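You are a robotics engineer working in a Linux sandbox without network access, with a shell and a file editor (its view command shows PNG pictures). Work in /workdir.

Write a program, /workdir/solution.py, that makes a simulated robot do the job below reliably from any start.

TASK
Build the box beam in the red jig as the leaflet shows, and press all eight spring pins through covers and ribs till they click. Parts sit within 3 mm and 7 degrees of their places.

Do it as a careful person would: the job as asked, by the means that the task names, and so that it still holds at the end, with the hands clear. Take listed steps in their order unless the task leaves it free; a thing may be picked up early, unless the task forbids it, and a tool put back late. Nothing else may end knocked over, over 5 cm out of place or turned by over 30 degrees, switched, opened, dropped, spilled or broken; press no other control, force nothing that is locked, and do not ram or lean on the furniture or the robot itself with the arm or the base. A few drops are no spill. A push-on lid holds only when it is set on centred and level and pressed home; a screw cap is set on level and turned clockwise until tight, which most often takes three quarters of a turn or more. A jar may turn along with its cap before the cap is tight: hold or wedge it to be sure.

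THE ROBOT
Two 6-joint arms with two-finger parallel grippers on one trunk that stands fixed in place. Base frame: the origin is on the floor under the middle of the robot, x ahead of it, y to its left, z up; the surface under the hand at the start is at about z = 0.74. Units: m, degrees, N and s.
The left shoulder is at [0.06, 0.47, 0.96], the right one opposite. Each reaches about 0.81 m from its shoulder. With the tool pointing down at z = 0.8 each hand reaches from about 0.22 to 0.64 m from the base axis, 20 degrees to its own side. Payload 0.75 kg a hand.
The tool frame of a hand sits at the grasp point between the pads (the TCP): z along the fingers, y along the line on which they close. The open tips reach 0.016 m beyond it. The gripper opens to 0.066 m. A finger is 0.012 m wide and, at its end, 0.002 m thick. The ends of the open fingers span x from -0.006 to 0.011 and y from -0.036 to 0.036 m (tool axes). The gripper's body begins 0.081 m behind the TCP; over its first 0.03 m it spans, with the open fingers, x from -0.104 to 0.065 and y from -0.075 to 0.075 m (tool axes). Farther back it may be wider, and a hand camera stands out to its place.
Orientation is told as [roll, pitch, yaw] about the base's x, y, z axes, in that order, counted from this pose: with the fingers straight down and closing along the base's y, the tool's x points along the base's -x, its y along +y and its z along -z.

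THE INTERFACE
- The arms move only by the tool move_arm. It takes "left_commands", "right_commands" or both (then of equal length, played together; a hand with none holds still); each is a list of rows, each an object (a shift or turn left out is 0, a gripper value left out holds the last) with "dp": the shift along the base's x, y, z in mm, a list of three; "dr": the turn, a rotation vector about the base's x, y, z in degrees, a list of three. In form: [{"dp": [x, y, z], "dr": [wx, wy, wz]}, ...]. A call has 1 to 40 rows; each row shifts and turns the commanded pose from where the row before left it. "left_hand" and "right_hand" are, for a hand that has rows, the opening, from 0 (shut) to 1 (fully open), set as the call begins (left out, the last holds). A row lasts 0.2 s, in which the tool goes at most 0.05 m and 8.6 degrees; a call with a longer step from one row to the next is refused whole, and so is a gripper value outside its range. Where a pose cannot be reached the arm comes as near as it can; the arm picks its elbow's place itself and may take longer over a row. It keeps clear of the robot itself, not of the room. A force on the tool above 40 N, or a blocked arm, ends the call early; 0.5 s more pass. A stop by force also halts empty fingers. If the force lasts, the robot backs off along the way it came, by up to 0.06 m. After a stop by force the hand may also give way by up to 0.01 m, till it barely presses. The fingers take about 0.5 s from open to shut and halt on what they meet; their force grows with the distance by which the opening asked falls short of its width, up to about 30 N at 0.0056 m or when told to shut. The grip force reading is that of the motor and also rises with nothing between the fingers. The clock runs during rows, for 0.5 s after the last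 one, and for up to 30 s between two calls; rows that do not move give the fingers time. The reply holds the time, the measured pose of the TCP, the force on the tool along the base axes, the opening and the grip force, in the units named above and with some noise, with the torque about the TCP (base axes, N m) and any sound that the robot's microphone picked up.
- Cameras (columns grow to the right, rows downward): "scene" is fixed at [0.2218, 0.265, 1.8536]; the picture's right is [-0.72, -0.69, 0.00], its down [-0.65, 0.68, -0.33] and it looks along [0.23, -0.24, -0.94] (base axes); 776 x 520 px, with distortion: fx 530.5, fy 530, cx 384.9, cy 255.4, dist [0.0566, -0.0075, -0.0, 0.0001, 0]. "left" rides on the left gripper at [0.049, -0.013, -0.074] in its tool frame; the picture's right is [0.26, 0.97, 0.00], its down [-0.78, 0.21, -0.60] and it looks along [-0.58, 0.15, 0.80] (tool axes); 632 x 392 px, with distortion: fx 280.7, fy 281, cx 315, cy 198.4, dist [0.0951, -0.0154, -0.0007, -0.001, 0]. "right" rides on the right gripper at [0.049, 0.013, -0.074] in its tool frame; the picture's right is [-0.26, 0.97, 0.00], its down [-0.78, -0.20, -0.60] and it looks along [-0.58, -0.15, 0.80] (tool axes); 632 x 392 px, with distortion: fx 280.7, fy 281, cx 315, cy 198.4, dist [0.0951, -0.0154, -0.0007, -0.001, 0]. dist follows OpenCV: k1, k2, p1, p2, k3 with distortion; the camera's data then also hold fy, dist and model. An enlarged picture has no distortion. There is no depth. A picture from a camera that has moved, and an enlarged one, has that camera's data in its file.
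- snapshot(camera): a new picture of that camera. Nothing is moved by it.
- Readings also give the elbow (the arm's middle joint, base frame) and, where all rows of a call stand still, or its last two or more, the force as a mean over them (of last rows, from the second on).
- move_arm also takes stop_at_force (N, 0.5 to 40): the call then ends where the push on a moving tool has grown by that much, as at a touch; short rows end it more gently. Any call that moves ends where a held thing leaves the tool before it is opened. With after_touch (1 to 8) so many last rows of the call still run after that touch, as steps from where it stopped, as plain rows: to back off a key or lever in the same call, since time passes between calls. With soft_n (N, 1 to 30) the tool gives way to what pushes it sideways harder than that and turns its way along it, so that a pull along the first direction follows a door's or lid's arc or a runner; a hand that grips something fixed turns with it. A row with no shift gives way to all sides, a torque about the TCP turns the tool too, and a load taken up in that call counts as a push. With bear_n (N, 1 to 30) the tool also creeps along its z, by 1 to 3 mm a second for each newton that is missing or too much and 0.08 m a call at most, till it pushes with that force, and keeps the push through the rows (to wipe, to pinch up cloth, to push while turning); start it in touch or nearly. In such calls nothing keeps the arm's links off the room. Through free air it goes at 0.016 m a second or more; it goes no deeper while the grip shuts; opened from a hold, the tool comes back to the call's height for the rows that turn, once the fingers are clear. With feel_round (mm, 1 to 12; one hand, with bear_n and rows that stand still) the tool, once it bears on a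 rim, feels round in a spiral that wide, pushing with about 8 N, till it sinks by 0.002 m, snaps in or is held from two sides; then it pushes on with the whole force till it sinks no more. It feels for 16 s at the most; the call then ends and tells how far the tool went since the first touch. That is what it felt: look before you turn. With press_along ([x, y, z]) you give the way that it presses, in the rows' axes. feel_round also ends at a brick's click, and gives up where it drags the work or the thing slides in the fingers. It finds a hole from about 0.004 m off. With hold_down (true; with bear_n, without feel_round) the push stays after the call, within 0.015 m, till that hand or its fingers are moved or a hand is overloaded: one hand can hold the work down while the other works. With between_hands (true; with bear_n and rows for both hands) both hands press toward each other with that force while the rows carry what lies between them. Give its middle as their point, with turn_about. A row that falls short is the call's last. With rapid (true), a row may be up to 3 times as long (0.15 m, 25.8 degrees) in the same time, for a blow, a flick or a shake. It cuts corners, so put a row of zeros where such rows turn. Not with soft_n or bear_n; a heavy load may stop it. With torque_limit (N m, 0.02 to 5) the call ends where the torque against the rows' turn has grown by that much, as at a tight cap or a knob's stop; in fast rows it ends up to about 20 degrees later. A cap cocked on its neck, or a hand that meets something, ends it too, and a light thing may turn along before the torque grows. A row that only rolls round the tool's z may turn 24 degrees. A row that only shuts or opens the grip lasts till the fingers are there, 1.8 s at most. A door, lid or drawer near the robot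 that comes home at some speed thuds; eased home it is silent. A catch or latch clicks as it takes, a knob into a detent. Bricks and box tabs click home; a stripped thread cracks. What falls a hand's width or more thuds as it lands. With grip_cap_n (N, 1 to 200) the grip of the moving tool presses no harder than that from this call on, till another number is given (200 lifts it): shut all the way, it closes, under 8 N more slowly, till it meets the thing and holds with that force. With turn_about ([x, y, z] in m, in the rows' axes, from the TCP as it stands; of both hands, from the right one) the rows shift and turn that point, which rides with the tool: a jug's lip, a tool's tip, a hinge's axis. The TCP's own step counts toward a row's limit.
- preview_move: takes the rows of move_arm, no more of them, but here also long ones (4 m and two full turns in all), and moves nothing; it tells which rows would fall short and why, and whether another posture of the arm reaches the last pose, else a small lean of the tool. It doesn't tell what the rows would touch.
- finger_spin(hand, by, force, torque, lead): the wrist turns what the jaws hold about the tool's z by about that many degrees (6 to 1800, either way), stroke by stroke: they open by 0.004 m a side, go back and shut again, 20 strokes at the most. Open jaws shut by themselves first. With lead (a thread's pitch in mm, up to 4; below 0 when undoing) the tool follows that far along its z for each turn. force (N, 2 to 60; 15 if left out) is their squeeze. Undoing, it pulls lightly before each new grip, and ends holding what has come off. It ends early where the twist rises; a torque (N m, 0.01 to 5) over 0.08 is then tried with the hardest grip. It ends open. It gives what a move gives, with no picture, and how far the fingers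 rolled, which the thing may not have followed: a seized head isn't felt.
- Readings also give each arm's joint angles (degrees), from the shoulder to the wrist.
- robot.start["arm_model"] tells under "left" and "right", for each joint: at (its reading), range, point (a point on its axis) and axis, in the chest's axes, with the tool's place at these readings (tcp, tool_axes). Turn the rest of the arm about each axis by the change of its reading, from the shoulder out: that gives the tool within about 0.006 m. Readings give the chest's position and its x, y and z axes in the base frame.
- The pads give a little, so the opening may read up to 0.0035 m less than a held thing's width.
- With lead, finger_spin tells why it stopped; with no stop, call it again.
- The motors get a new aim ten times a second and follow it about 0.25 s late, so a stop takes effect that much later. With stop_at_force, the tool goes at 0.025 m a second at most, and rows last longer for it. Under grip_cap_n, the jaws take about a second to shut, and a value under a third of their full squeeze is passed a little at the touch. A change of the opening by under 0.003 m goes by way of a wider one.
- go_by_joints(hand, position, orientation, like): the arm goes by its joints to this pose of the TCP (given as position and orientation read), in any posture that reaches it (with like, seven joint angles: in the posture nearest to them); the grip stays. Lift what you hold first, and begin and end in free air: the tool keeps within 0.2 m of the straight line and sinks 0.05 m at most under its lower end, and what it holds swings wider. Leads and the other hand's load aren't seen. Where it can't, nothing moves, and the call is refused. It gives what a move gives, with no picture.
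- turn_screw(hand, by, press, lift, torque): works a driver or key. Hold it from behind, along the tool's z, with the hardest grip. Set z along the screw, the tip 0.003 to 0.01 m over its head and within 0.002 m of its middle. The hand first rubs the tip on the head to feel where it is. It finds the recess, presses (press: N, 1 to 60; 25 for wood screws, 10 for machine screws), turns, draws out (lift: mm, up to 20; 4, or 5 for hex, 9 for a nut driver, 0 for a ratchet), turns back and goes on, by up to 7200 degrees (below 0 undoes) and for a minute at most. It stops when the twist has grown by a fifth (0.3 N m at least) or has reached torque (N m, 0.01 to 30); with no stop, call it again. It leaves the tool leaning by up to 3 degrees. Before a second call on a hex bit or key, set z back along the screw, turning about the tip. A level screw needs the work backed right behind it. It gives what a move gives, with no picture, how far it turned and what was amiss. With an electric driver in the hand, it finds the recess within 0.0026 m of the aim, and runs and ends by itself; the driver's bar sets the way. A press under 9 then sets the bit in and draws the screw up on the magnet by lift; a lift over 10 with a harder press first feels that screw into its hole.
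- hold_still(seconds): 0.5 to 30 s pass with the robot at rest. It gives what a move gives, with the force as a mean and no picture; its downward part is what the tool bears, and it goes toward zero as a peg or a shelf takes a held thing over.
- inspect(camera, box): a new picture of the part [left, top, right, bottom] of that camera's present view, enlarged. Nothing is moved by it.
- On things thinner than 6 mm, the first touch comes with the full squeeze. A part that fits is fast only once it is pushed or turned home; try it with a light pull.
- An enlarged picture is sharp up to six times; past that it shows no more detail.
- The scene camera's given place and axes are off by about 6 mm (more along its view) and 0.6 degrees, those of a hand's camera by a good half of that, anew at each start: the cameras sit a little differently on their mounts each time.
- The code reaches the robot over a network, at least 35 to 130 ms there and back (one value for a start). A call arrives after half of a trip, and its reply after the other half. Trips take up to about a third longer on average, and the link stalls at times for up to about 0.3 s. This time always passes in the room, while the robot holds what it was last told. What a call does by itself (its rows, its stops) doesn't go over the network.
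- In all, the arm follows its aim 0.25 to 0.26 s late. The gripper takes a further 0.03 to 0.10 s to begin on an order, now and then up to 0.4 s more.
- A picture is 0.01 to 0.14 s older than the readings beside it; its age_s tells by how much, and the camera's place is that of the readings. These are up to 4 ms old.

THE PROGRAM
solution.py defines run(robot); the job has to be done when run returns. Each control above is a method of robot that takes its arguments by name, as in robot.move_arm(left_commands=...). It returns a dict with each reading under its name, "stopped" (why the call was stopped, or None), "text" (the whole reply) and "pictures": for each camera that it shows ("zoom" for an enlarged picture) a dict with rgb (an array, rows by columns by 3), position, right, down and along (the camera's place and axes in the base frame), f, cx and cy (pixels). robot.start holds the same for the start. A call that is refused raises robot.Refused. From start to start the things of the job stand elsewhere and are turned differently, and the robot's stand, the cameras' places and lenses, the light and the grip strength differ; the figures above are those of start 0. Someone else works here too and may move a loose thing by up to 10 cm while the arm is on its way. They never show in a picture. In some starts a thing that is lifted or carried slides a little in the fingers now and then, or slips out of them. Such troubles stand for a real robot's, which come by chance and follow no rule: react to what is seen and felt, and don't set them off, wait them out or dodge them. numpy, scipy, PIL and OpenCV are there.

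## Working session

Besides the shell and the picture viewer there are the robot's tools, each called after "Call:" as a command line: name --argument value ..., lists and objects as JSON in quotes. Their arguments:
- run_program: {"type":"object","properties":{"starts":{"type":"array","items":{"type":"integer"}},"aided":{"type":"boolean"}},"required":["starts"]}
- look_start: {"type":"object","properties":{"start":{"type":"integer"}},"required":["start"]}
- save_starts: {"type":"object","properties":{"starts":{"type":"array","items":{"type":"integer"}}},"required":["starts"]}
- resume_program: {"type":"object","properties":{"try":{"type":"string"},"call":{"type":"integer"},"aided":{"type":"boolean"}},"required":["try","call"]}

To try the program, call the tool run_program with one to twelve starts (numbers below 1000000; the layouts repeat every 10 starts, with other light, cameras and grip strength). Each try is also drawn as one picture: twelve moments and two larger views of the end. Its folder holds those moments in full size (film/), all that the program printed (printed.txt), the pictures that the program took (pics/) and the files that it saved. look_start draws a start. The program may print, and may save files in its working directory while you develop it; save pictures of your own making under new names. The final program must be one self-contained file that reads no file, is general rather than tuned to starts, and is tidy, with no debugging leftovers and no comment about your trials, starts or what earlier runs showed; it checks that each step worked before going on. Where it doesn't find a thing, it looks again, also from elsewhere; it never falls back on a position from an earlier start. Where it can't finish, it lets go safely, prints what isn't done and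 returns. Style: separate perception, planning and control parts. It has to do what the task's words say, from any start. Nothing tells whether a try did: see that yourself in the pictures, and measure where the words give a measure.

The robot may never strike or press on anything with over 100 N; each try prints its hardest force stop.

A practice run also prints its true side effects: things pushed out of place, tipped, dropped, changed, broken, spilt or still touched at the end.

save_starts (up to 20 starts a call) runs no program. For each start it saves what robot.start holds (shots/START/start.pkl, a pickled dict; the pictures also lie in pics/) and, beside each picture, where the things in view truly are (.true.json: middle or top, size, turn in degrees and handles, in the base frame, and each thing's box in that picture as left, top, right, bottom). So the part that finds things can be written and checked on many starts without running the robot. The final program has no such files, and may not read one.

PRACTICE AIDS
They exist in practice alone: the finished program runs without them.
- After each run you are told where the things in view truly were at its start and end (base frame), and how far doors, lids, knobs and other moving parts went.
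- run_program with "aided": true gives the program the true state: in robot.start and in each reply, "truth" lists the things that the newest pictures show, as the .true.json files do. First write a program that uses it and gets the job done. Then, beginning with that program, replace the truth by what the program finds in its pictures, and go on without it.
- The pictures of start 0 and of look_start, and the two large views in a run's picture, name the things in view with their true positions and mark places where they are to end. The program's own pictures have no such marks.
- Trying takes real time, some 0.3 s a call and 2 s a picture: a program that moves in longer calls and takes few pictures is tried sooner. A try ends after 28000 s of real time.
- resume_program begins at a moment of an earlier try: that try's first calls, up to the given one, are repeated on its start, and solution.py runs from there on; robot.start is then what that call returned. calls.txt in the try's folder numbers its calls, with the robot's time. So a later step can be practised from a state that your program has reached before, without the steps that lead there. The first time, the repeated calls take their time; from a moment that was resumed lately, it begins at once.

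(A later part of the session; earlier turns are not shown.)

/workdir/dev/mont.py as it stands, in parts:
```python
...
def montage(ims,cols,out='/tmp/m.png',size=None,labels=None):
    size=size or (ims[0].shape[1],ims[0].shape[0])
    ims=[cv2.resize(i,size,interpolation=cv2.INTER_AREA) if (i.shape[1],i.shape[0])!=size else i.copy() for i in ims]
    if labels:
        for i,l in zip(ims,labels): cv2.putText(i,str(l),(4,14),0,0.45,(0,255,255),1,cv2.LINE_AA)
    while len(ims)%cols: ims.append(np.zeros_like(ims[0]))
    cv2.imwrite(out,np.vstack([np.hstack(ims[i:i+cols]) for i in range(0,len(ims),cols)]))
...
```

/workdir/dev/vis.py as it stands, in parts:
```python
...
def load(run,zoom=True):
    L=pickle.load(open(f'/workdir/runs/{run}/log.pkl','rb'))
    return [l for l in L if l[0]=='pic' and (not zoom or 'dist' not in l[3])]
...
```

```bash
cd /workdir && cat src/c_fitting.py src/d_kinematics.py
```

```text
# ======================================================================================
# PERCEPTION: pictures, and shapes fitted to their edges
# ======================================================================================


class View:
    """A picture without distortion, with its camera's pose (x right, y down, z along the view)."""

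    DIRECTIONS = 8

    def __init__(self, picture, camera=None):
        self.f, self.middle = picture["f"], np.array([picture["cx"], picture["cy"]])
        self.rgb = picture["rgb"]
        if "dist" in picture:
            lens = np.array([[self.f, 0, picture["cx"]], [0, picture["fy"], picture["cy"]], [0, 0, 1]])
            plain = np.array([[self.f, 0, picture["cx"]], [0, self.f, picture["cy"]], [0, 0, 1]])
            maps = cv2.initUndistortRectifyMap(lens, np.array(picture["dist"]), None, plain,
                                               self.rgb.shape[1::-1], cv2.CV_32FC1)
            self.rgb = cv2.remap(self.rgb, *maps, cv2.INTER_LINEAR, borderMode=cv2.BORDER_REPLICATE)
        self.size = np.array(self.rgb.shape[1::-1])
        self.camera = told_camera(picture) if camera is None else camera
        self.screens = []
        self._slopes, self._maps = None, {}

    def project(self, points):
        local = carry(inverse(self.camera), points)
        return self.middle + self.f * local[..., :2] / np.maximum(local[..., 2:], 1.0)

    def shows(self, pixels, border=3):
        return ((pixels > border) & (pixels < self.size - 1 - border)).all(-1)

    def on_level(self, pixels, height):
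        """Where the rays of these pixels meet a level plane."""
        flat = (np.asarray(pixels, float) - self.middle) / self.f
        rays = np.concatenate([flat, np.ones_like(flat[..., :1])], -1) @ self.camera[:3, :3].T
        return self.camera[:3, 3] + rays * (height - self.camera[2, 3]) / np.minimum(rays[..., 2:], -1e-3)

    def hidden(self, points, screens, margin):
        """Which points lie behind one of the screens, each a (shape, pose)."""
        out = np.zeros(len(points), bool)
        for shape, at in screens:
            back = inverse(at)
            rest = np.flatnonzero(~out)
            out[rest] = shape.hides(carry(back, points[rest]), carry(back, self.camera[:3, 3]), margin)
        return out

    def slopes(self):
        """Slopes of the colours' logarithms along columns and rows, in units of the picture's grain."""
        if self._slopes is None:
            level = cv2.GaussianBlur(np.log(self.rgb.astype(np.float32) + 30), (0, 0), 0.8)
            pair = [cv2.Sobel(level, -1, 1, 0) / 8, cv2.Sobel(level, -1, 0, 1) / 8]
            grain = np.median(np.sqrt((pair[0][::3, ::3] ** 2 + pair[1][::3, ::3] ** 2).sum(-1)))
            self._slopes = [s / max(4 * float(grain), 0.02) for s in pair]
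        return self._slopes

    def edge_maps(self, shrink):
        """For each direction, how much of an edge lies near each cell of shrink x shrink pixels."""
        if shrink not in self._maps:
            gx, gy = self.slopes()
            xx, xy, yy = (cv2.transform(a, np.ones((1, 3), np.float32)) for a in (gx * gx, gx * gy, gy * gy))
            strength = np.sqrt(xx + yy)
            strength = np.maximum(strength - 0.3, 0) / (strength + 1)
            bins = np.rint(np.arctan2(2 * xy, xx - yy) / (2 * np.pi) * self.DIRECTIONS).astype(int) % self.DIRECTIONS
            cell = np.ones((shrink, shrink), np.uint8)
            maps = [cv2.dilate(strength * (bins == k), cell)[shrink // 2::shrink, shrink // 2::shrink]
                    for k in range(self.DIRECTIONS)]
            maps = [np.maximum(maps[k], 0.6 * np.maximum(maps[k - 1], maps[(k + 1) % self.DIRECTIONS]))
                    for k in range(self.DIRECTIONS)]
            self._maps[shrink] = np.array([cv2.GaussianBlur(np.pad(m, 1), (0, 0), 0.7) for m in maps])
        return self._maps[shrink]


def told_camera(picture):
    axes = np.column_stack([picture["right"], picture["down"], picture["along"]])
    return pose(1000 * np.asarray(picture["position"]), Rotation.from_matrix(axes).as_matrix())


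class Trace:
    """Points on those edges of a shape that one view sees when the shape has about the given pose."""

    def __init__(self, view, shape, at, screens=(), count=350):
        self.view = view
        edges = shape.edges_from(carry(inverse(at), view.camera[:3, 3]))
        ends = carry(at, edges)
        depth = np.maximum(((ends - view.camera[:3, 3]) @ view.camera[:3, 2]).mean(1), 30)
        pixels = view.project(ends)
        length = np.minimum(np.linalg.norm(pixels[:, 1] - pixels[:, 0], axis=1),
                            np.linalg.norm(edges[:, 1] - edges[:, 0], axis=1) * view.f / depth * 1.5)
        spacing = np.clip(length.sum() / (4 * count), 3.0, 9.0)
        many = np.where(length > 0.8, np.ceil(length / spacing), 0).astype(int)
        edge = np.repeat(np.arange(len(edges)), many)
        part = (np.arange(len(edge)) - np.repeat(np.cumsum(many) - many, many) + 0.5) / many[edge]
        along = edges[edge, 1] - edges[edge, 0]
        points = edges[edge, 0] + part[:, None] * along
        world = carry(at, points)
        keep = np.flatnonzero(view.shows(view.project(world)) & ((world - view.camera[:3, 3]) @ view.camera[:3, 2] > 20))
        keep = keep[~view.hidden(world[keep], view.screens, 1.0)]
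        keep = keep[~view.hidden(world[keep], [(shape, at)], -0.12)]
        keep = keep[~view.hidden(world[keep], screens, -0.12)]
        self.edge, self.part, self.points = edge[keep], part[keep], points[keep]
        self.along = along[keep] / np.linalg.norm(along[keep], axis=1, keepdims=True)
        self.weight = (length / np.maximum(many, 1) / spacing)[self.edge]

    def linearise(self, at):
        """Pixels, edge normals, and the pixels' change with a nudge of the pose."""
        camera = self.view.camera
        arm = self.points @ at[:3, :3].T
        local = (arm + at[:3, 3] - camera[:3, 3]) @ camera[:3, :3]
        flat = local[:, :2] / local[:, 2:]
        by_shift = (camera[:3, :2].T[None] - flat[:, :, None] * camera[:3, 2]) * (self.view.f / local[:, 2, None, None])
        by_turn = np.cross(arm[:, None], by_shift) * (np.pi / 180)
        tangent = np.einsum("nij,nj->ni", by_shift, self.along @ at[:3, :3].T)
        normal = tangent[:, ::-1] * [1, -1] / np.maximum(np.linalg.norm(tangent, axis=1, keepdims=True), 1e-9)
        return self.view.middle + self.view.f * flat, normal, np.concatenate([by_shift, by_turn], 2)

    def match(self, pixels, normal, reach):
        """For each point the offset along its normal to the likeliest edge within reach, and its strength."""
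        half = int(np.ceil(2 * reach)) + 1
        offsets = np.arange(-half, half + 1, dtype=np.float32)
        probes = (pixels[:, None] + offsets[:, None] * normal[:, None]).astype(np.float32)
        gx, gy = (cv2.remap(s, probes, None, cv2.INTER_LINEAR) for s in self.view.slopes())
        nx, ny = (normal[:, k, None, None].astype(np.float32) for k in (0, 1))
        across = np.sqrt(((gx * nx + gy * ny) ** 2).sum(-1))
        clean = np.maximum(across - 1.5 * np.sqrt(((gy * nx - gx * ny) ** 2).sum(-1)), 0)[:, 1:-1]
        before, here, after = across[:, :-2], across[:, 1:-1], across[:, 2:]
        strength = np.where((here >= before) & (here > after), clean / (clean + 1), 0)
        best = (strength * np.exp(-0.5 * (offsets[1:-1] / reach) ** 2)).argmax(1)
        pick = (np.arange(len(best)), best)
        bend = np.minimum(before[pick] - 2 * here[pick] + after[pick], -1e-6)
        return offsets[1:-1][best] + np.clip(0.5 * (before[pick] - after[pick]) / bend, -0.5, 0.5), strength[pick]


class Fit:
    """A fitted pose, its covariance, and the share of its edges (0 to 1) that the pictures bear out."""

    def __init__(self, at, spread, support, points):
        self.at, self.spread, self.support, self.points = at, spread, support, points


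def doubt(shift, turns, axes=None):
    """Covariance of a nudge from standard deviations along and about the given axes."""
    axes = np.eye(3) if axes is None else axes[:3, :3]
    both = np.kron(np.eye(2), axes)
    return both @ np.diag(np.r_[np.broadcast_to(shift, 3), np.broadcast_to(turns, 3)] ** 2.0) @ both.T


def refine(traces, at, guess, spread, reaches):
    """Pulls the traced edges onto the pictures' edges, within ever smaller reaches (pixels)."""
    prior = np.linalg.inv(spread)
    for reach in reaches:
        normal_matrix, pull = prior.copy(), prior @ gap(at, guess)
        found = total = 0.0
        for trace in traces:
            pixels, normal, change = trace.linearise(at)
            offset, strength = trace.match(pixels, normal, reach)
            rows = np.einsum("ni,nij->nj", normal, change)
            weight = trace.weight * strength / (1 + (offset / (0.7 * reach)) ** 2) * (0.25 / max(1.0, reach / 1.5))
            normal_matrix += (rows.T * weight) @ rows
            pull += rows.T @ (weight * offset)
            found += (trace.weight * strength * np.exp(-0.5 * (offset / 1.2) ** 2)).sum()
            total += trace.weight.sum()
        at = nudged(at, np.linalg.solve(normal_matrix, pull))
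    return Fit(at, np.linalg.inv(normal_matrix), found / max(total, 1.0), total)


def likely_nudges(traces, at, spread, many):
    """Searches the doubt round a pose from coarse to fine; gives the best distinct nudges."""
    random = np.random.default_rng(1)
    root = np.linalg.cholesky(spread)
    probes = []
    for trace in traces:
        pixels, normal, change = trace.linearise(at)
        some = random.permutation(len(pixels))[:220]
        bins = np.rint(np.arctan2(normal[some, 1], normal[some, 0]) / np.pi * View.DIRECTIONS).astype(int)
        probes.append((trace.view, pixels[some].astype(np.float32), bins % View.DIRECTIONS,
                       (change[some] @ root).astype(np.float32), trace.weight[some] * len(pixels) / len(some)))
    moves = np.concatenate([p[3].reshape(-1, 6) for p in probes])
    gains, modes = np.linalg.eigh(2 * moves.T.astype(float) @ moves / len(moves))
    gains = np.sqrt(np.maximum(gains, 1e-9))

    def scores(draws, shrink):
        total = np.zeros(len(draws))
        for view, pixels, bins, change, weight in probes:
            maps = view.edge_maps(shrink)
            cells = (pixels[:, :, None] + change @ draws.T.astype(np.float32)) / shrink + 1
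            column = np.clip(cells[:, 0], 0, maps.shape[2] - 1).astype(np.int32)
            row = np.clip(cells[:, 1], 0, maps.shape[1] - 1).astype(np.int32)
            total += weight @ maps.ravel()[(bins[:, None] * maps.shape[1] + row) * maps.shape[2] + column]
        return total / sum(p[4].sum() for p in probes) * (1 - 0.006 * (draws ** 2).sum(1))

    def distinct(draws, score, apart, most):
        places, chosen = draws @ modes * gains, []
        score = score.copy()
        while len(chosen) < most and score.max() > -1e8:
            chosen.append(score.argmax())
            score[np.linalg.norm(places - places[chosen[-1]], axis=1) < apart] = -1e9
        return draws[chosen]

    shrink = next((s for s in (2, 4, 8) if np.prod(np.maximum(3 * gains / s, 1)) < 12000), 16)
    draws = np.vstack([np.zeros(6), 1.2 * random.standard_normal((4000, 6))])
    for _ in range(2):
        best = distinct(draws, scores(draws, shrink), 1.5 * shrink, 24)
        jitter = random.standard_normal((len(best), 50, 6)) * np.minimum(0.6 * shrink / gains, 0.6)
        draws = np.vstack([best, (best[:, None] + jitter @ modes.T).reshape(-1, 6)])
    while shrink > 2:
        shrink //= 2
        best = distinct(draws, scores(draws, shrink), 2.0 * shrink, 16)
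        jitter = random.standard_normal((len(best), 70, 6)) * np.minimum(0.7 * shrink / gains, 0.5)
        draws = np.vstack([best, (best[:, None] + jitter @ modes.T).reshape(-1, 6)])
    return distinct(draws, scores(draws, shrink), 3.0, many) @ root.T


def fit_shape(views, shape, guess, spread, screens=(), tries=6):
    """The pose near the guess in which the shape's edges agree best with the views."""

    def traces_at(at):
        return [t for t in (Trace(view, shape, at, screens) for view in views) if len(t.points) >= 12]

    def merit(fit):
        away = gap(guess, fit.at)
        return fit.support * (1 - 0.004 * away @ np.linalg.solve(spread, away))

    traces = traces_at(guess)
    if not traces:
        return Fit(guess, spread, 0.0, 0)
    fits = [refine(traces, nudged(guess, step), guess, spread, (3, 2, 1.5, 1.2))
            for step in likely_nudges(traces, guess, spread, tries)]
    finals = []
    for fit in sorted(fits, key=merit, reverse=True)[:2]:
        traces = traces_at(fit.at)
        if traces:
            finals.append(refine(traces, fit.at, guess, spread, (2.5, 2, 1.5, 1.2, 1.0)))
    return max(finals, key=merit) if finals else Fit(guess, spread, 0.0, 0)

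# ======================================================================================
# PLANNING: the arms' kinematics
# ======================================================================================

USED_JOINTS = [0, 1, 3, 4, 5, 6]


def about_y(degrees):
    c, s = np.cos(np.radians(degrees)), np.sin(np.radians(degrees))
    return np.array([[c, 0, s], [0, 1, 0], [-s, 0, c]])


def about_z(degrees):
    c, s = np.cos(np.radians(degrees)), np.sin(np.radians(degrees))
    return np.array([[c, -s, 0], [s, c, 0], [0, 0, 1]])


class Linkage:
    """An arm as its readings describe it: waist, shoulder, elbow and a wrist of three joints."""

    def __init__(self, model, chest):
        points = 1000 * (np.array(model["point"]) + chest)
        self.shoulder, self.sense = points[1], model["axis"][0][2]
        upper = points[3] - points[1]
        self.upper, self.fore = np.linalg.norm(upper), np.linalg.norm(points[5] - points[3])
        self.hand = np.linalg.norm(1000 * (np.array(model["tcp"]) + chest) - points[5])
        self.crook = np.degrees(np.arctan2(upper @ np.cross(model["axis"][1], Z), upper[2])) - model["at"][1]
        self.limits = np.array(model["range"])[USED_JOINTS]

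    def chain(self, q):
        """The tool's pose, and a point on each joint's axis with that axis."""
        waist = about_z(self.sense * q[0])
        elbow = self.shoulder + self.upper * waist @ about_y(q[1] + self.crook)[:, 2]
        forearm = waist @ about_y(q[1] + q[2]) @ about_z(self.sense * q[3])
        wrist = elbow + self.fore * forearm[:, 2]
        tool = forearm @ about_y(q[4]) @ about_z(self.sense * q[5])
        points = np.array([self.shoulder, self.shoulder, elbow, wrist, wrist, wrist])
        axes = np.array([self.sense * Z, waist[:, 1], waist[:, 1],
                         self.sense * forearm[:, 2], forearm[:, 1], self.sense * tool[:, 2]])
        return pose(wrist + self.hand * tool[:, 2], tool), points, axes

    def tool(self, q):
        return self.chain(q)[0]

    def jacobian(self, q):
        """The tool's nudge for one degree of each joint."""
        tool, points, axes = self.chain(q)
        return np.vstack([np.cross(axes, tool[:3, 3] - points).T * (np.pi / 180), axes.T])

    def solve(self, tool, near=None):
        """Joint angles for a tool pose, with the elbow up and the wrist bent down; None if out of reach."""
        reach = tool[:3, 3] - self.hand * tool[:3, 2] - self.shoulder
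        span = np.linalg.norm(reach)
        cosine = (span ** 2 - self.upper ** 2 - self.fore ** 2) / (2 * self.upper * self.fore)
        if abs(cosine) >= 1:
            return None
        bend, bearing = np.arccos(cosine), np.degrees(np.arctan2(reach[1], reach[0]))
        lean = np.degrees(np.arctan2(np.hypot(reach[0], reach[1]), reach[2])
                          - np.arctan2(self.fore * np.sin(bend), self.upper + self.fore * cosine))
        rest = (about_z(bearing) @ about_y(lean + np.degrees(bend))).T @ tool[:3, :3]
        wrist = np.degrees([self.sense * np.arctan2(rest[1, 2], rest[0, 2]), np.arccos(np.clip(rest[2, 2], -1, 1)),
                            self.sense * np.arctan2(rest[2, 1], -rest[2, 0])])
        q = np.r_[self.sense * bearing, lean - self.crook, np.degrees(bend) + self.crook, wrist]
        if near is not None:
            q[5] += 360 * np.round((near[5] - q[5]) / 360)
        return q
```

```bash
cd /workdir && cat dev/pmodels.py dev/vis.py dev/mont.py dev/base1.py
```

```text
from a_geometry import *
P=dict(
 channel=dict(hl=135,hw=27,H=46,t=2,tf=2,n1=22.5,n2=105.5,n3=128,nw=1.5,nz=32,cw=4,cz=42),
 rib=dict(x0=-9,x1=-7,x2=9,x3=9,hw=24.3,ew=30,ez=30,H=38,fw=23.5,ft=1.6,bw=22,bt=1.6,hx=1,hy=16,hr=2.6,bz=19,br=8,cy=22,cz=3),
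 baffle=dict(t=1,hw=24.3,ew=30,ez=30,H=66,sz=52,sr=4,bz=19,br=8,cy=22,cz=3),
 cover=dict(hl=62.5,hw=24.5,t=1.5,a=7.5,H=17,hx=32,hy=16,hr=2.6,tw=1.5),
 pin=dict(r0=0.8,z1=4,r1=2.3,z2=12,r2=6,z3=35,r3=7,z4=38,r4=3.5,z5=45),
 jig=dict(hl=165,hw=56,H=8,e0=135.5,e1=147.5,ew=26,bh=20,ch=3,cz=15,s0=104,s1=124,w0=27.5,w1=41,bx=157,by=48,br=3.3),
 rack=dict(hl=66,hw=20,H=22,bx=56,by=11,br=3),
 block=dict(hl=79,hw=41,H=20,hx=18,hx2=54,hy=22,hr=2.6,bx=73,by=35,br=3.3),
)
def channel(hl,hw,H,t,tf,n1,n2,n3,nw,nz,cw,cz):
    s=Shape(); top=[(-hl,H)]
    N=[-n3,-n2,-n1,0,n1,n2,n3]
    for n in N: top+=[(n-cw,H),(n-nw,cz),(n-nw,nz),(n+nw,nz),(n+nw,cz),(n+cw,H)]
    top+=[(hl,H)]
    for sg in (1,-1):
        a,b=sg*hw,sg*(hw-t)
        s.line(s._lift([(-hl,0)]+top+[(hl,0)],1,a),True); s.line(s._lift([(-hl,tf)]+top+[(hl,tf)],1,b),True)
        for u,v in top: s.line([(u,a,v),(u,b,v)])
        s.solid(rectangle(-hl,hl,0,nz),1,a,b)
        pts=[(-hl,nz)]+top+[(hl,nz)]; pts.insert(1,(-hl,cz)); pts.insert(-1,(hl,cz))
        for i in range(8): s.solid(pts[6*i:6*i+6],1,a,b)
        for z,w in ((0,hw),(tf,hw-t)): s.line([(sg*hl,-w,z),(sg*hl,w,z)])
    s.solid(rectangle(-hl,hl,-hw,hw),2,0,tf)
    return s
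def plate(s,x0,x1,hw,ew,ez,H,cy,cz):
    s.prism(mirrored([(cy,0),(hw,cz),(hw,ez),(ew,ez),(ew,H)]),0,x0,x1,False)
    s.solid(mirrored([(cy,0),(hw,cz),(hw,ez)]),0,x0,x1); s.solid(rectangle(-ew,ew,ez,H),0,x0,x1)
def rib(x0,x1,x2,x3,hw,ew,ez,H,fw,ft,bw,bt,hx,hy,hr,bz,br,cy,cz):
    s=Shape(); plate(s,x0,x1,hw,ew,ez,H,cy,cz)
    s.prism(rectangle(x1,x2,-fw,fw),2,H-ft,H); s.prism(rectangle(x1,x3,-bw,bw),2,0,bt)
    for g in (1,-1): s.ring((hx,g*hy),hr,2,H)
    for x in (x0,x1): s.ring((0,bz),br,0,x)
    return s
def baffle(t,hw,ew,ez,H,sz,sr,bz,br,cy,cz):
    s=Shape(); plate(s,-t,t,hw,ew,ez,H,cy,cz)
    for x in (-t,t): s.ring((0,bz),br,0,x); s.ring((0,sz),sr,0,x)
    return s
def cover(hl,hw,t,a,H,hx,hy,hr,tw):
    s=Shape()
    s.prism(mirrored([(a-tw,H-tw),(a-tw,0),(hw,0),(hw,t),(a,t),(a,H)]),0,-hl,hl,False)
    s.solid(rectangle(-a,a,H-tw,H),0,-hl,hl)
    for g in (1,-1):
        s.solid(rectangle(g*(a-tw),g*hw,0,t),0,-hl,hl); s.solid(rectangle(g*(a-tw),g*a,0,H),0,-hl,hl)
        for k in (1,-1): s.ring((k*hx,g*hy),hr,2,t)
    return s
def pin(r0,z1,r1,z2,r2,z3,r3,z4,r4,z5):
    return TurnedShape([(0,r0),(z1,r1),(z2,r1),(z2,r2),(z3,r2),(z3,r3),(z4,r3),(z4,r4),(z5,r4)],[0,2,3,5,6,7,8])
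def jig(hl,hw,H,e0,e1,ew,bh,ch,cz,s0,s1,w0,w1,bx,by,br):
    s=Shape(); s.prism(rectangle(-hl,hl,-hw,hw),2,0,H)
    for g in (1,-1):
        s.prism([(g*e0,H),(g*e1,H),(g*e1,bh),(g*(e0+ch),bh),(g*e0,cz)],1,-ew,ew)
        for k in (1,-1):
            s.prism([(k*w0,H),(k*w1,H),(k*w1,bh),(k*(w0+ch),bh),(k*w0,cz)],0,g*s0,g*s1)
            s.ring((g*bx,k*by),br,2,H+1)
    return s
def rack(hl,hw,H,bx,by,br):
    s=box_shape((-hl,-hw,0),(hl,hw,H))
    for g in (1,-1):
        for k in (1,-1): s.ring((g*bx,k*by),br,2,H+1)
    return s
def block(hl,hw,H,hx,hx2,hy,hr,bx,by,br):
    s=box_shape((-hl,-hw,0),(hl,hw,H))
    for g in (1,-1):
        for k in (1,-1):
            s.ring((g*bx,k*by),br,2,H+1); s.ring((g*hx,k*hy),hr,2,H); s.ring((g*hx2,k*hy),hr,2,H)
    return s
import json,os
_f='/workdir/dev/params.json'
if os.path.exists(_f):
    for k,v in json.load(open(_f)).items(): P[k].update({a:b for a,b in v.items() if a in P[k]})
def make(n,**k): return globals()[n](**{**P[n],**k})
def store(): json.dump(P,open(_f,'w'),indent=0)
P['fingers']=dict(xa=7.5,xb=-2.5,th=1.3,g0=0,ia=4.7,oa=22,xi=16,xo=16,xm=-21,im=4.7,w=66)
if os.path.exists(_f): P['fingers'].update(json.load(open(_f)).get('fingers',{}))
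WIDTH=[66]
def fingers(xa,xb,th,g0,ia,oa,xi,xo,xm,im,w):
    s=Shape(); h=w/2+g0
    for g in (1,-1):
        tip=np.array([(xa,g*h,16),(xa,g*(h+th),16),(xb,g*(h+th),16),(xb,g*h,16)])
        root=np.array([(xi,g*(h+ia),-34),(xo,g*(h+oa),-34),(xm,g*(h+oa),-34),(xm,g*(h+im),-34)])
        s.line(tip,True)
        for a,b in zip(tip,root): s.line([a,a+0.8*(b-a)])
        s.solids.append(np.vstack([tip,root]))
    return s
import sys,pickle,time
sys.path[:0]=['/workdir/src','/workdir/dev']
from a_geometry import *
exec(open('/workdir/src/c_fitting.py').read())
import pmodels as pm
from mont import montage
np.set_printoptions(precision=2,suppress=True,linewidth=170)
def overlay(view,items,scale=1,img=None):
    im=cv2.resize(view.rgb[:,:,::-1],None,fx=scale,fy=scale,interpolation=cv2.INTER_CUBIC).copy() if img is None else img
    for shape,at,*rest in items:
        t=Trace(view,shape,at,rest[0] if rest else (),count=2000)
        if not len(t.points): continue
        px,n,_=t.linearise(at); off,st=t.match(px,n,1.5)
        for p,o,s in zip(px,off,st):
            c=(0,255,0) if s>0.3 and abs(o)<1.3 else (0,0,255)
            q=((p+0.5)*scale-0.5).round().astype(int); im[q[1],q[0]]=c
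            if scale>1: im[q[1]:q[1]+2,q[0]:q[0]+2]=c
    return im
def calibrate(name,obs,fixed=(),sig=2.0,reaches=(6,5,4,3,3,2,2,1.5,1.5,1.2,1.2),posesig=(5,2)):
    """obs: list of [views, at, screens]"""
    keys=[k for k in pm.P[name] if k not in fixed]; p0=np.array([pm.P[name][k] for k in keys],float)
    for reach in reaches:
        base=pm.make(name); alt=[pm.make(name,**{k:pm.P[name][k]+0.01}) for k in keys]
        n=len(keys); N=n+6*len(obs); H=np.zeros((N,N)); b=np.zeros(N)
        H[:n,:n]+=np.eye(n)/sig**2; b[:n]+=(p0-np.array([pm.P[name][k] for k in keys]))/sig**2
        sup=[]
        for i,(views,at,scr) in enumerate(obs):
            sl=slice(n+6*i,n+6*i+6); H[sl,sl]+=np.linalg.inv(doubt(*posesig))
            for v in views:
                t=Trace(v,base,at,scr,count=1000)
                if len(t.points)<5: continue
                px,nr,ch=t.linearise(at); off,st=t.match(px,nr,reach)
                rows=np.einsum('ni,nij->nj',nr,ch); eye=carry(inverse(at),v.camera[:3,3])
                J=np.zeros((len(px),N)); J[:,sl]=rows
                for j,a in enumerate(alt):
                    e=a.edges_from(eye); q=e[t.edge,0]+t.part[:,None]*(e[t.edge,1]-e[t.edge,0])
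                    J[:,j]=(rows[:,:3]*(((q-t.points)/0.01)@at[:3,:3].T)).sum(1)
                w=t.weight*st/(1+(off/(0.7*reach))**2)*0.25
                H+=(J.T*w)@J; b+=J.T@(w*off); sup.append((t.weight*st*np.exp(-.5*(off/1.2)**2)).sum()/t.weight.sum())
        d=np.linalg.solve(H,b)
        for j,k in enumerate(keys): pm.P[name][k]+=float(d[j])
        for i,o in enumerate(obs): o[1]=nudged(o[1],d[n+6*i:n+6*i+6])
    sd=np.sqrt(np.diag(np.linalg.inv(H)))[:n]
    print(name,' '.join(f'{k}={pm.P[name][k]:.2f}({s:.2f})' for k,s in zip(keys,sd))); print('support',np.array(sup))
def load(run,zoom=True):
    L=pickle.load(open(f'/workdir/runs/{run}/log.pkl','rb'))
    return [l for l in L if l[0]=='pic' and (not zoom or 'dist' not in l[3])]
exec(open('/workdir/src/d_kinematics.py').read())
def read_pose(r,h): return pose(1000*np.array(r[h+'_position']),Rotation.from_euler('xyz',r[h+'_orientation'],degrees=True).as_matrix()@POINTING_DOWN)
import sys,cv2,numpy as np,os
def montage(ims,cols,out='/tmp/m.png',size=None,labels=None):
    size=size or (ims[0].shape[1],ims[0].shape[0])
    ims=[cv2.resize(i,size,interpolation=cv2.INTER_AREA) if (i.shape[1],i.shape[0])!=size else i.copy() for i in ims]
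    if labels:
        for i,l in zip(ims,labels): cv2.putText(i,str(l),(4,14),0,0.45,(0,255,255),1,cv2.LINE_AA)
    while len(ims)%cols: ims.append(np.zeros_like(ims[0]))
    cv2.imwrite(out,np.vstack([np.hstack(ims[i:i+cols]) for i in range(0,len(ims),cols)]))
if __name__=='__main__':
    cols=int(sys.argv[1]); out=sys.argv[2]; fs=sys.argv[3:]
    montage([cv2.imread(f) for f in fs],cols,out,labels=[os.path.basename(f) for f in fs])

import pickle,time
LOG=[]
def read_pose(r,h): return pose(1000*np.array(r[h+'_position']),Rotation.from_euler('xyz',r[h+'_orientation'],degrees=True).as_matrix()@POINTING_DOWN)
class A:
    def __init__(s,robot,side):
        s.robot=robot; s.side=side; s.r=robot.start
        s.k=Linkage(s.r['arm_model'][side],s.r['chest position'])
        s.aim=s.k.solve(read_pose(s.r,side))
    def q(s): return np.array(s.r[s.side+'_joint angles'])[USED_JOINTS]
    def goq(s,q,grip=None,still=0,step=35,**k):
        q=np.array(q,float); n=1
        while True:
            T=[s.k.tool(s.aim+(q-s.aim)*i/n) for i in range(n+1)]
            g=np.array([gap(a,b) for a,b in zip(T,T[1:])])
            if np.linalg.norm(g[:,:3],axis=1).max()<step and np.linalg.norm(g[:,3:],axis=1).max()<8: break
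            n+=1
        rows=[{'dp':list(a[:3]),'dr':list(a[3:])} for a in g]+[{'dp':[0,0,0]}]*still
        if grip is not None: k[s.side+'_hand']=grip
        for i in range(0,len(rows),40):
            s.r=s.robot.move_arm(**{s.side+'_commands':rows[i:i+40]},**k)
        s.aim=q
        LOG.append(('move',s.side,q.copy(),{a:b for a,b in s.r.items() if a not in('pictures','truth')}))
        if s.r['stopped']: print(s.r['stopped'])
        return s.r
    def go(s,T,**k):
        q=s.k.solve(T); assert q is not None
        return s.goq(q,**k)
    def pic(s,box=None,cam=None,tag=''):
        cam=cam or s.side
        r=s.robot.snapshot(camera=cam) if box is None else s.robot.inspect(camera=cam,box=[int(b) for b in box])
        p=list(r['pictures'].values())[0]
        LOG.append(('pic',cam,tag,p,s.aim.copy(),{a:b for a,b in s.r.items() if a not in('pictures','truth')}))
        return p
    def zoom_at(s,X,z,tag='',cam=None):
        p0=s.robot.start['pictures'][cam or s.side]; C=told_camera(p0)
        if cam is None: C=read_pose(s.r,s.side)@inverse(read_pose(s.robot.start,s.side))@C
        c=carry(inverse(C),X)
        u,v=p0['cx']+p0['f']*c[0]/c[2],p0['cy']+p0['f']*c[1]/c[2]
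        H,W=p0['rgb'].shape[:2]; w,h=W/z/2,H/z/2
        u=np.clip(u,w,W-w); v=np.clip(v,h,H-h)
        return s.pic([u-w,v-h,u+w,v+h],cam,tag)
def save(robot): pickle.dump(LOG,open('log.pkl','wb')); pickle.dump({k:v for k,v in robot.start.items()},open('start.pkl','wb')); print('\n'*3000)
```

View /workdir/start0/pics/000_scene.png

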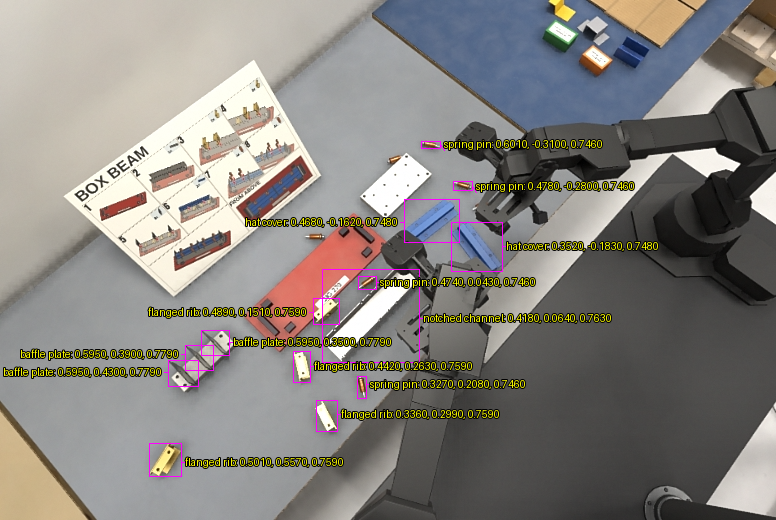

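```bash
cd /workdir && cat > /tmp/a.py <<'E'
import sys; sys.path[:0]=['/workdir/dev']
from vis import *
L=load('004_start0',False)
print([(i,l[1],l[2]) for i,l in enumerate(L)])
L5=load('005_start0',False)
print([(i,l[1],l[2]) for i,l in enumerate(L5)])
L6=load('006_start5',False)
print([(i,l[1],l[2]) for i,l in enumerate(L6)])
E
python3 /tmp/a.py; cat shots/0/pics/*scene*.true.json | head -c 3000; ls shots/0 shots/0/pics
```

```text
[(0, 'right', 'pin'), (1, 'right', 'pin'), (2, 'right', 'pin'), (3, 'right', 'pin'), (4, 'right', 'cover'), (5, 'right', 'cover'), (6, 'right', 'cover'), (7, 'right', 'cover'), (8, 'left', 'rib'), (9, 'left', 'rib'), (10, 'left', 'rib'), (11, 'left', 'rib'), (12, 'left', 'rib'), (13, 'left', 'rib'), (14, 'left', 'rib'), (15, 'left', 'rib'), (16, 'left', 'rib'), (17, 'left', 'rib'), (18, 'left', 'rib'), (19, 'left', 'rib'), (20, 'left', 'baffle'), (21, 'left', 'baffle'), (22, 'left', 'baffle'), (23, 'left', 'baffle'), (24, 'left', 'baffle'), (25, 'left', 'baffle'), (26, 'left', 'chan'), (27, 'left', 'chan'), (28, 'left', 'chan'), (29, 'left', 'chan'), (30, 'left', 'chan'), (31, 'left', 'chan'), (32, 'left', 'chan'), (33, 'left', 'chan'), (34, 'left', 'chan'), (35, 'left', 'chan'), (36, 'left', 'jig'), (37, 'left', 'jig'), (38, 'left', 'jig'), (39, 'left', 'jig'), (40, 'scene', ''), (41, 'scene', ''), (42, 'scene', ''), (43, 'scene', ''), (44, 'scene', ''), (45, 'scene', '')]
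[(0, 'scene', 'scene'), (1, 'left', 'park'), (2, 'right', 'park'), (3, 'scene', 'tile'), (4, 'scene', 'tile'), (5, 'scene', 'tile'), (6, 'scene', 'leaflet'), (7, 'left', 'survey'), (8, 'right', 'survey')]
[(0, 'scene', 'scene'), (1, 'scene', 'jigscene'), (2, 'left', 'cal'), (3, 'left', 'cal'), (4, 'left', 'cal'), (5, 'left', 'cal'), (6, 'left', 'cal'), (7, 'left', 'cal'), (8, 'left', 'cal'), (9, 'left', 'cal'), (10, 'left', 'cal'), (11, 'left', 'cal'), (12, 'left', 'cal'), (13, 'left', 'cal'), (14, 'left', 'cal'), (15, 'left', 'cal'), (16, 'left', 'cal'), (17, 'left', 'cal'), (18, 'left', 'cal'), (19, 'left', 'cal'), (20, 'left', 'cal'), (21, 'left', 'cal'), (22, 'left', 'cal'), (23, 'left', 'cal'), (24, 'left', 'play'), (25, 'left', 'play'), (26, 'left', 'play'), (27, 'left', 'play'), (28, 'left', 'play'), (29, 'left', 'play'), (30, 'left', 'play'), (31, 'left', 'play'), (32, 'left', 'play'), (33, 'left', 'play'), (34, 'left', 'play'), (35, 'left', 'play'), (36, 'left', 'fing'), (37, 'left', 'fingz'), (38, 'left', 'fing'), (39, 'left', 'fingz'), (40, 'left', 'fing'), (41, 'left', 'fingz'), (42, 'left', 'fing'), (43, 'left', 'fingz'), (44, 'right', 'cal'), (45, 'right', 'cal'), (46, 'right', 'cal'), (47, 'right', 'cal'), (48, 'right', 'cal'), (49, 'right', 'cal'), (50, 'right', 'cal'), (51, 'right', 'cal'), (52, 'right', 'cal'), (53, 'right', 'cal'), (54, 'right', 'cal'), (55, 'right', 'cal'), (56, 'right', 'cal'), (57, 'right', 'cal'), (58, 'right', 'cal'), (59, 'right', 'cal'), (60, 'right', 'cal'), (61, 'right', 'cal'), (62, 'right', 'cal'), (63, 'right', 'cal'), (64, 'right', 'cal'), (65, 'right', 'cal'), (66, 'right', 'play'), (67, 'right', 'play'), (68, 'right', 'play'), (69, 'right', 'play'), (70, 'right', 'play'), (71, 'right', 'play'), (72, 'right', 'play'), (73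, 'right', 'play'), (74, 'right', 'play'), (75, 'right', 'play'), (76, 'right', 'play'), (77, 'right', 'play'), (78, 'right', 'fing'), (79, 'right', 'fingz'), (80, 'right', 'fing'), (81, 'right', 'fingz'), (82, 'right', 'fing'), (83, 'right', 'fingz'), (84, 'right', 'fing'), (85, 'right', 'fingz')]
{"time_s": 0.0, "things": [{"name": "notched channel", "centre": [0.418, 0.064, 0.763], "size": [0.27, 0.054, 0.046], "yaw": -90.0, "tilt": 0, "foot_top_z": [0.74, 0.786], "box": [322, 269, 419, 362]}, {"name": "flanged rib", "centre": [0.489, 0.151, 0.759], "size": [0.018, 0.06, 0.038], "yaw": -4.0, "tilt": 0, "foot_top_z": [0.74, 0.778], "box": [313, 298, 339, 324]}, {"name": "flanged rib", "centre": [0.442, 0.263, 0.759], "size": [0.018, 0.06, 0.038], "yaw": -121.0, "tilt": 0, "foot_top_z": [0.74, 0.778], "box": [293, 351, 310, 382]}, {"name": "flanged rib", "centre": [0.501, 0.557, 0.759], "size": [0.018, 0.06, 0.038], "yaw": -164.0, "tilt": 0, "foot_top_z": [0.74, 0.778], "box": [149, 443, 181, 476]}, {"name": "flanged rib", "centre": [0.336, 0.299, 0.759], "size": [0.018, 0.06, 0.038], "yaw": 74.0, "tilt": 0, "foot_top_z": [0.74, 0.778], "box": [316, 400, 337, 431]}, {"name": "baffle plate", "centre": [0.595, 0.43, 0.779], "size": [0.002, 0.06, 0.066], "yaw": -90.0, "tilt": 0, "foot_top_z": [0.746, 0.812], "box": [168, 360, 198, 386]}, {"name": "baffle plate", "centre": [0.595, 0.39, 0.779], "size": [0.002, 0.06, 0.066], "yaw": -90.0, "tilt": 0, "foot_top_z": [0.746, 0.812], "box": [185, 345, 213, 370]}, {"name": "baffle plate", "centre": [0.595, 0.35, 0.779], "size": [0.002, 0.06, 0.066], "yaw": -90.0, "tilt": 0, "foot_top_z": [0.746, 0.812], "box": [201, 330, 229, 355]}, {"name": "hat cover", "centre": [0.352, -0.183, 0.748], "size": [0.125, 0.049, 0.017], "yaw": -13.0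, "tilt": 0, "foot_top_z": [0.74, 0.757], "box": [451, 222, 502, 271]}, {"name": "hat cover", "centre": [0.468, -0.162, 0.748], "size": [0.125, 0.049, 0.017], "yaw": -97.0, "tilt": 0, "foot_top_z": [0.74, 0.757], "box": [404, 199, 459, 242]}, {"name": "spring pin", "centre": [0.413, -0.269, 0.746], "size": [0.014, 0.014, 0.045], "yaw": -16.0, "tilt": 87, "foot_top_z": [0.738, 0.754]}, {"name": "spring pin", "centre": [0.327, 0.208, 0.746], "size": [0.014, 0.014, 0.045], "yaw": 57.0, "tilt": 87, "foot_top_z": [0.738, 0.754], "box": [357, 376, 366, 398]}, {"name": "spring pin", "centre": [0.601, -0.31, 0.746], "size": [0.014, 0.014, 0.045], "yaw": 121.0, "tilt": 87, "foot_top_z": [0.738, 0.754], "box": [421, 141, 440, 148]}, {"name": "spring pin", "centre": [0.369, -0.1, 0.746], "size": [0.014, 0.014, 0.045], "yaw": -81.0, "tilt": 87, "foot_top_z": [0.738, 0.754]}, {"name": "spring pin", "centre": [0.478, -0.28, 0.746], "size": [0.014, 0.014, 0.045], "yaw": -67.0, "tilt": 87, "foot_top_z": [0.738, 0.754], "box": [453, 181, 472, 190]}, {"name": "spring pin", "centre": [0.474, 0.043, 0.746], "size": [0.014, 0.014, 0.045], "yaw": 170.0, "tilt": 87, "foot_top_z": [0.736, 0.757], "box": [358, 276, 376, 289]}]}shots/0:
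pics
start.pkl

shots/0/pics:
000_left.json
000_left.png
000_left.true.json
000_right.json
000_right.png
000_right.true.json
000_scene.json
000_scene.png
000_scene.true.json
```

```bash
cd /workdir && cat > /tmp/a.py <<'E'
import sys; sys.path[:0]=['/workdir/dev']
from vis import *
L=load('004_start0',False)
idx=[1,3,5,7,9,11,13,15,21,23,27,29]
montage([L[i][3]['rgb'][:,:,::-1] for i in idx],3,labels=idx)
L5=load('005_start0',False)
cv2.imwrite('/tmp/leaf.png',cv2.resize(L5[6][3]['rgb'][:,:,::-1],None,fx=2,fy=2,interpolation=cv2.INTER_CUBIC))
E
python3 /tmp/a.py
```

```text
(no output)
```

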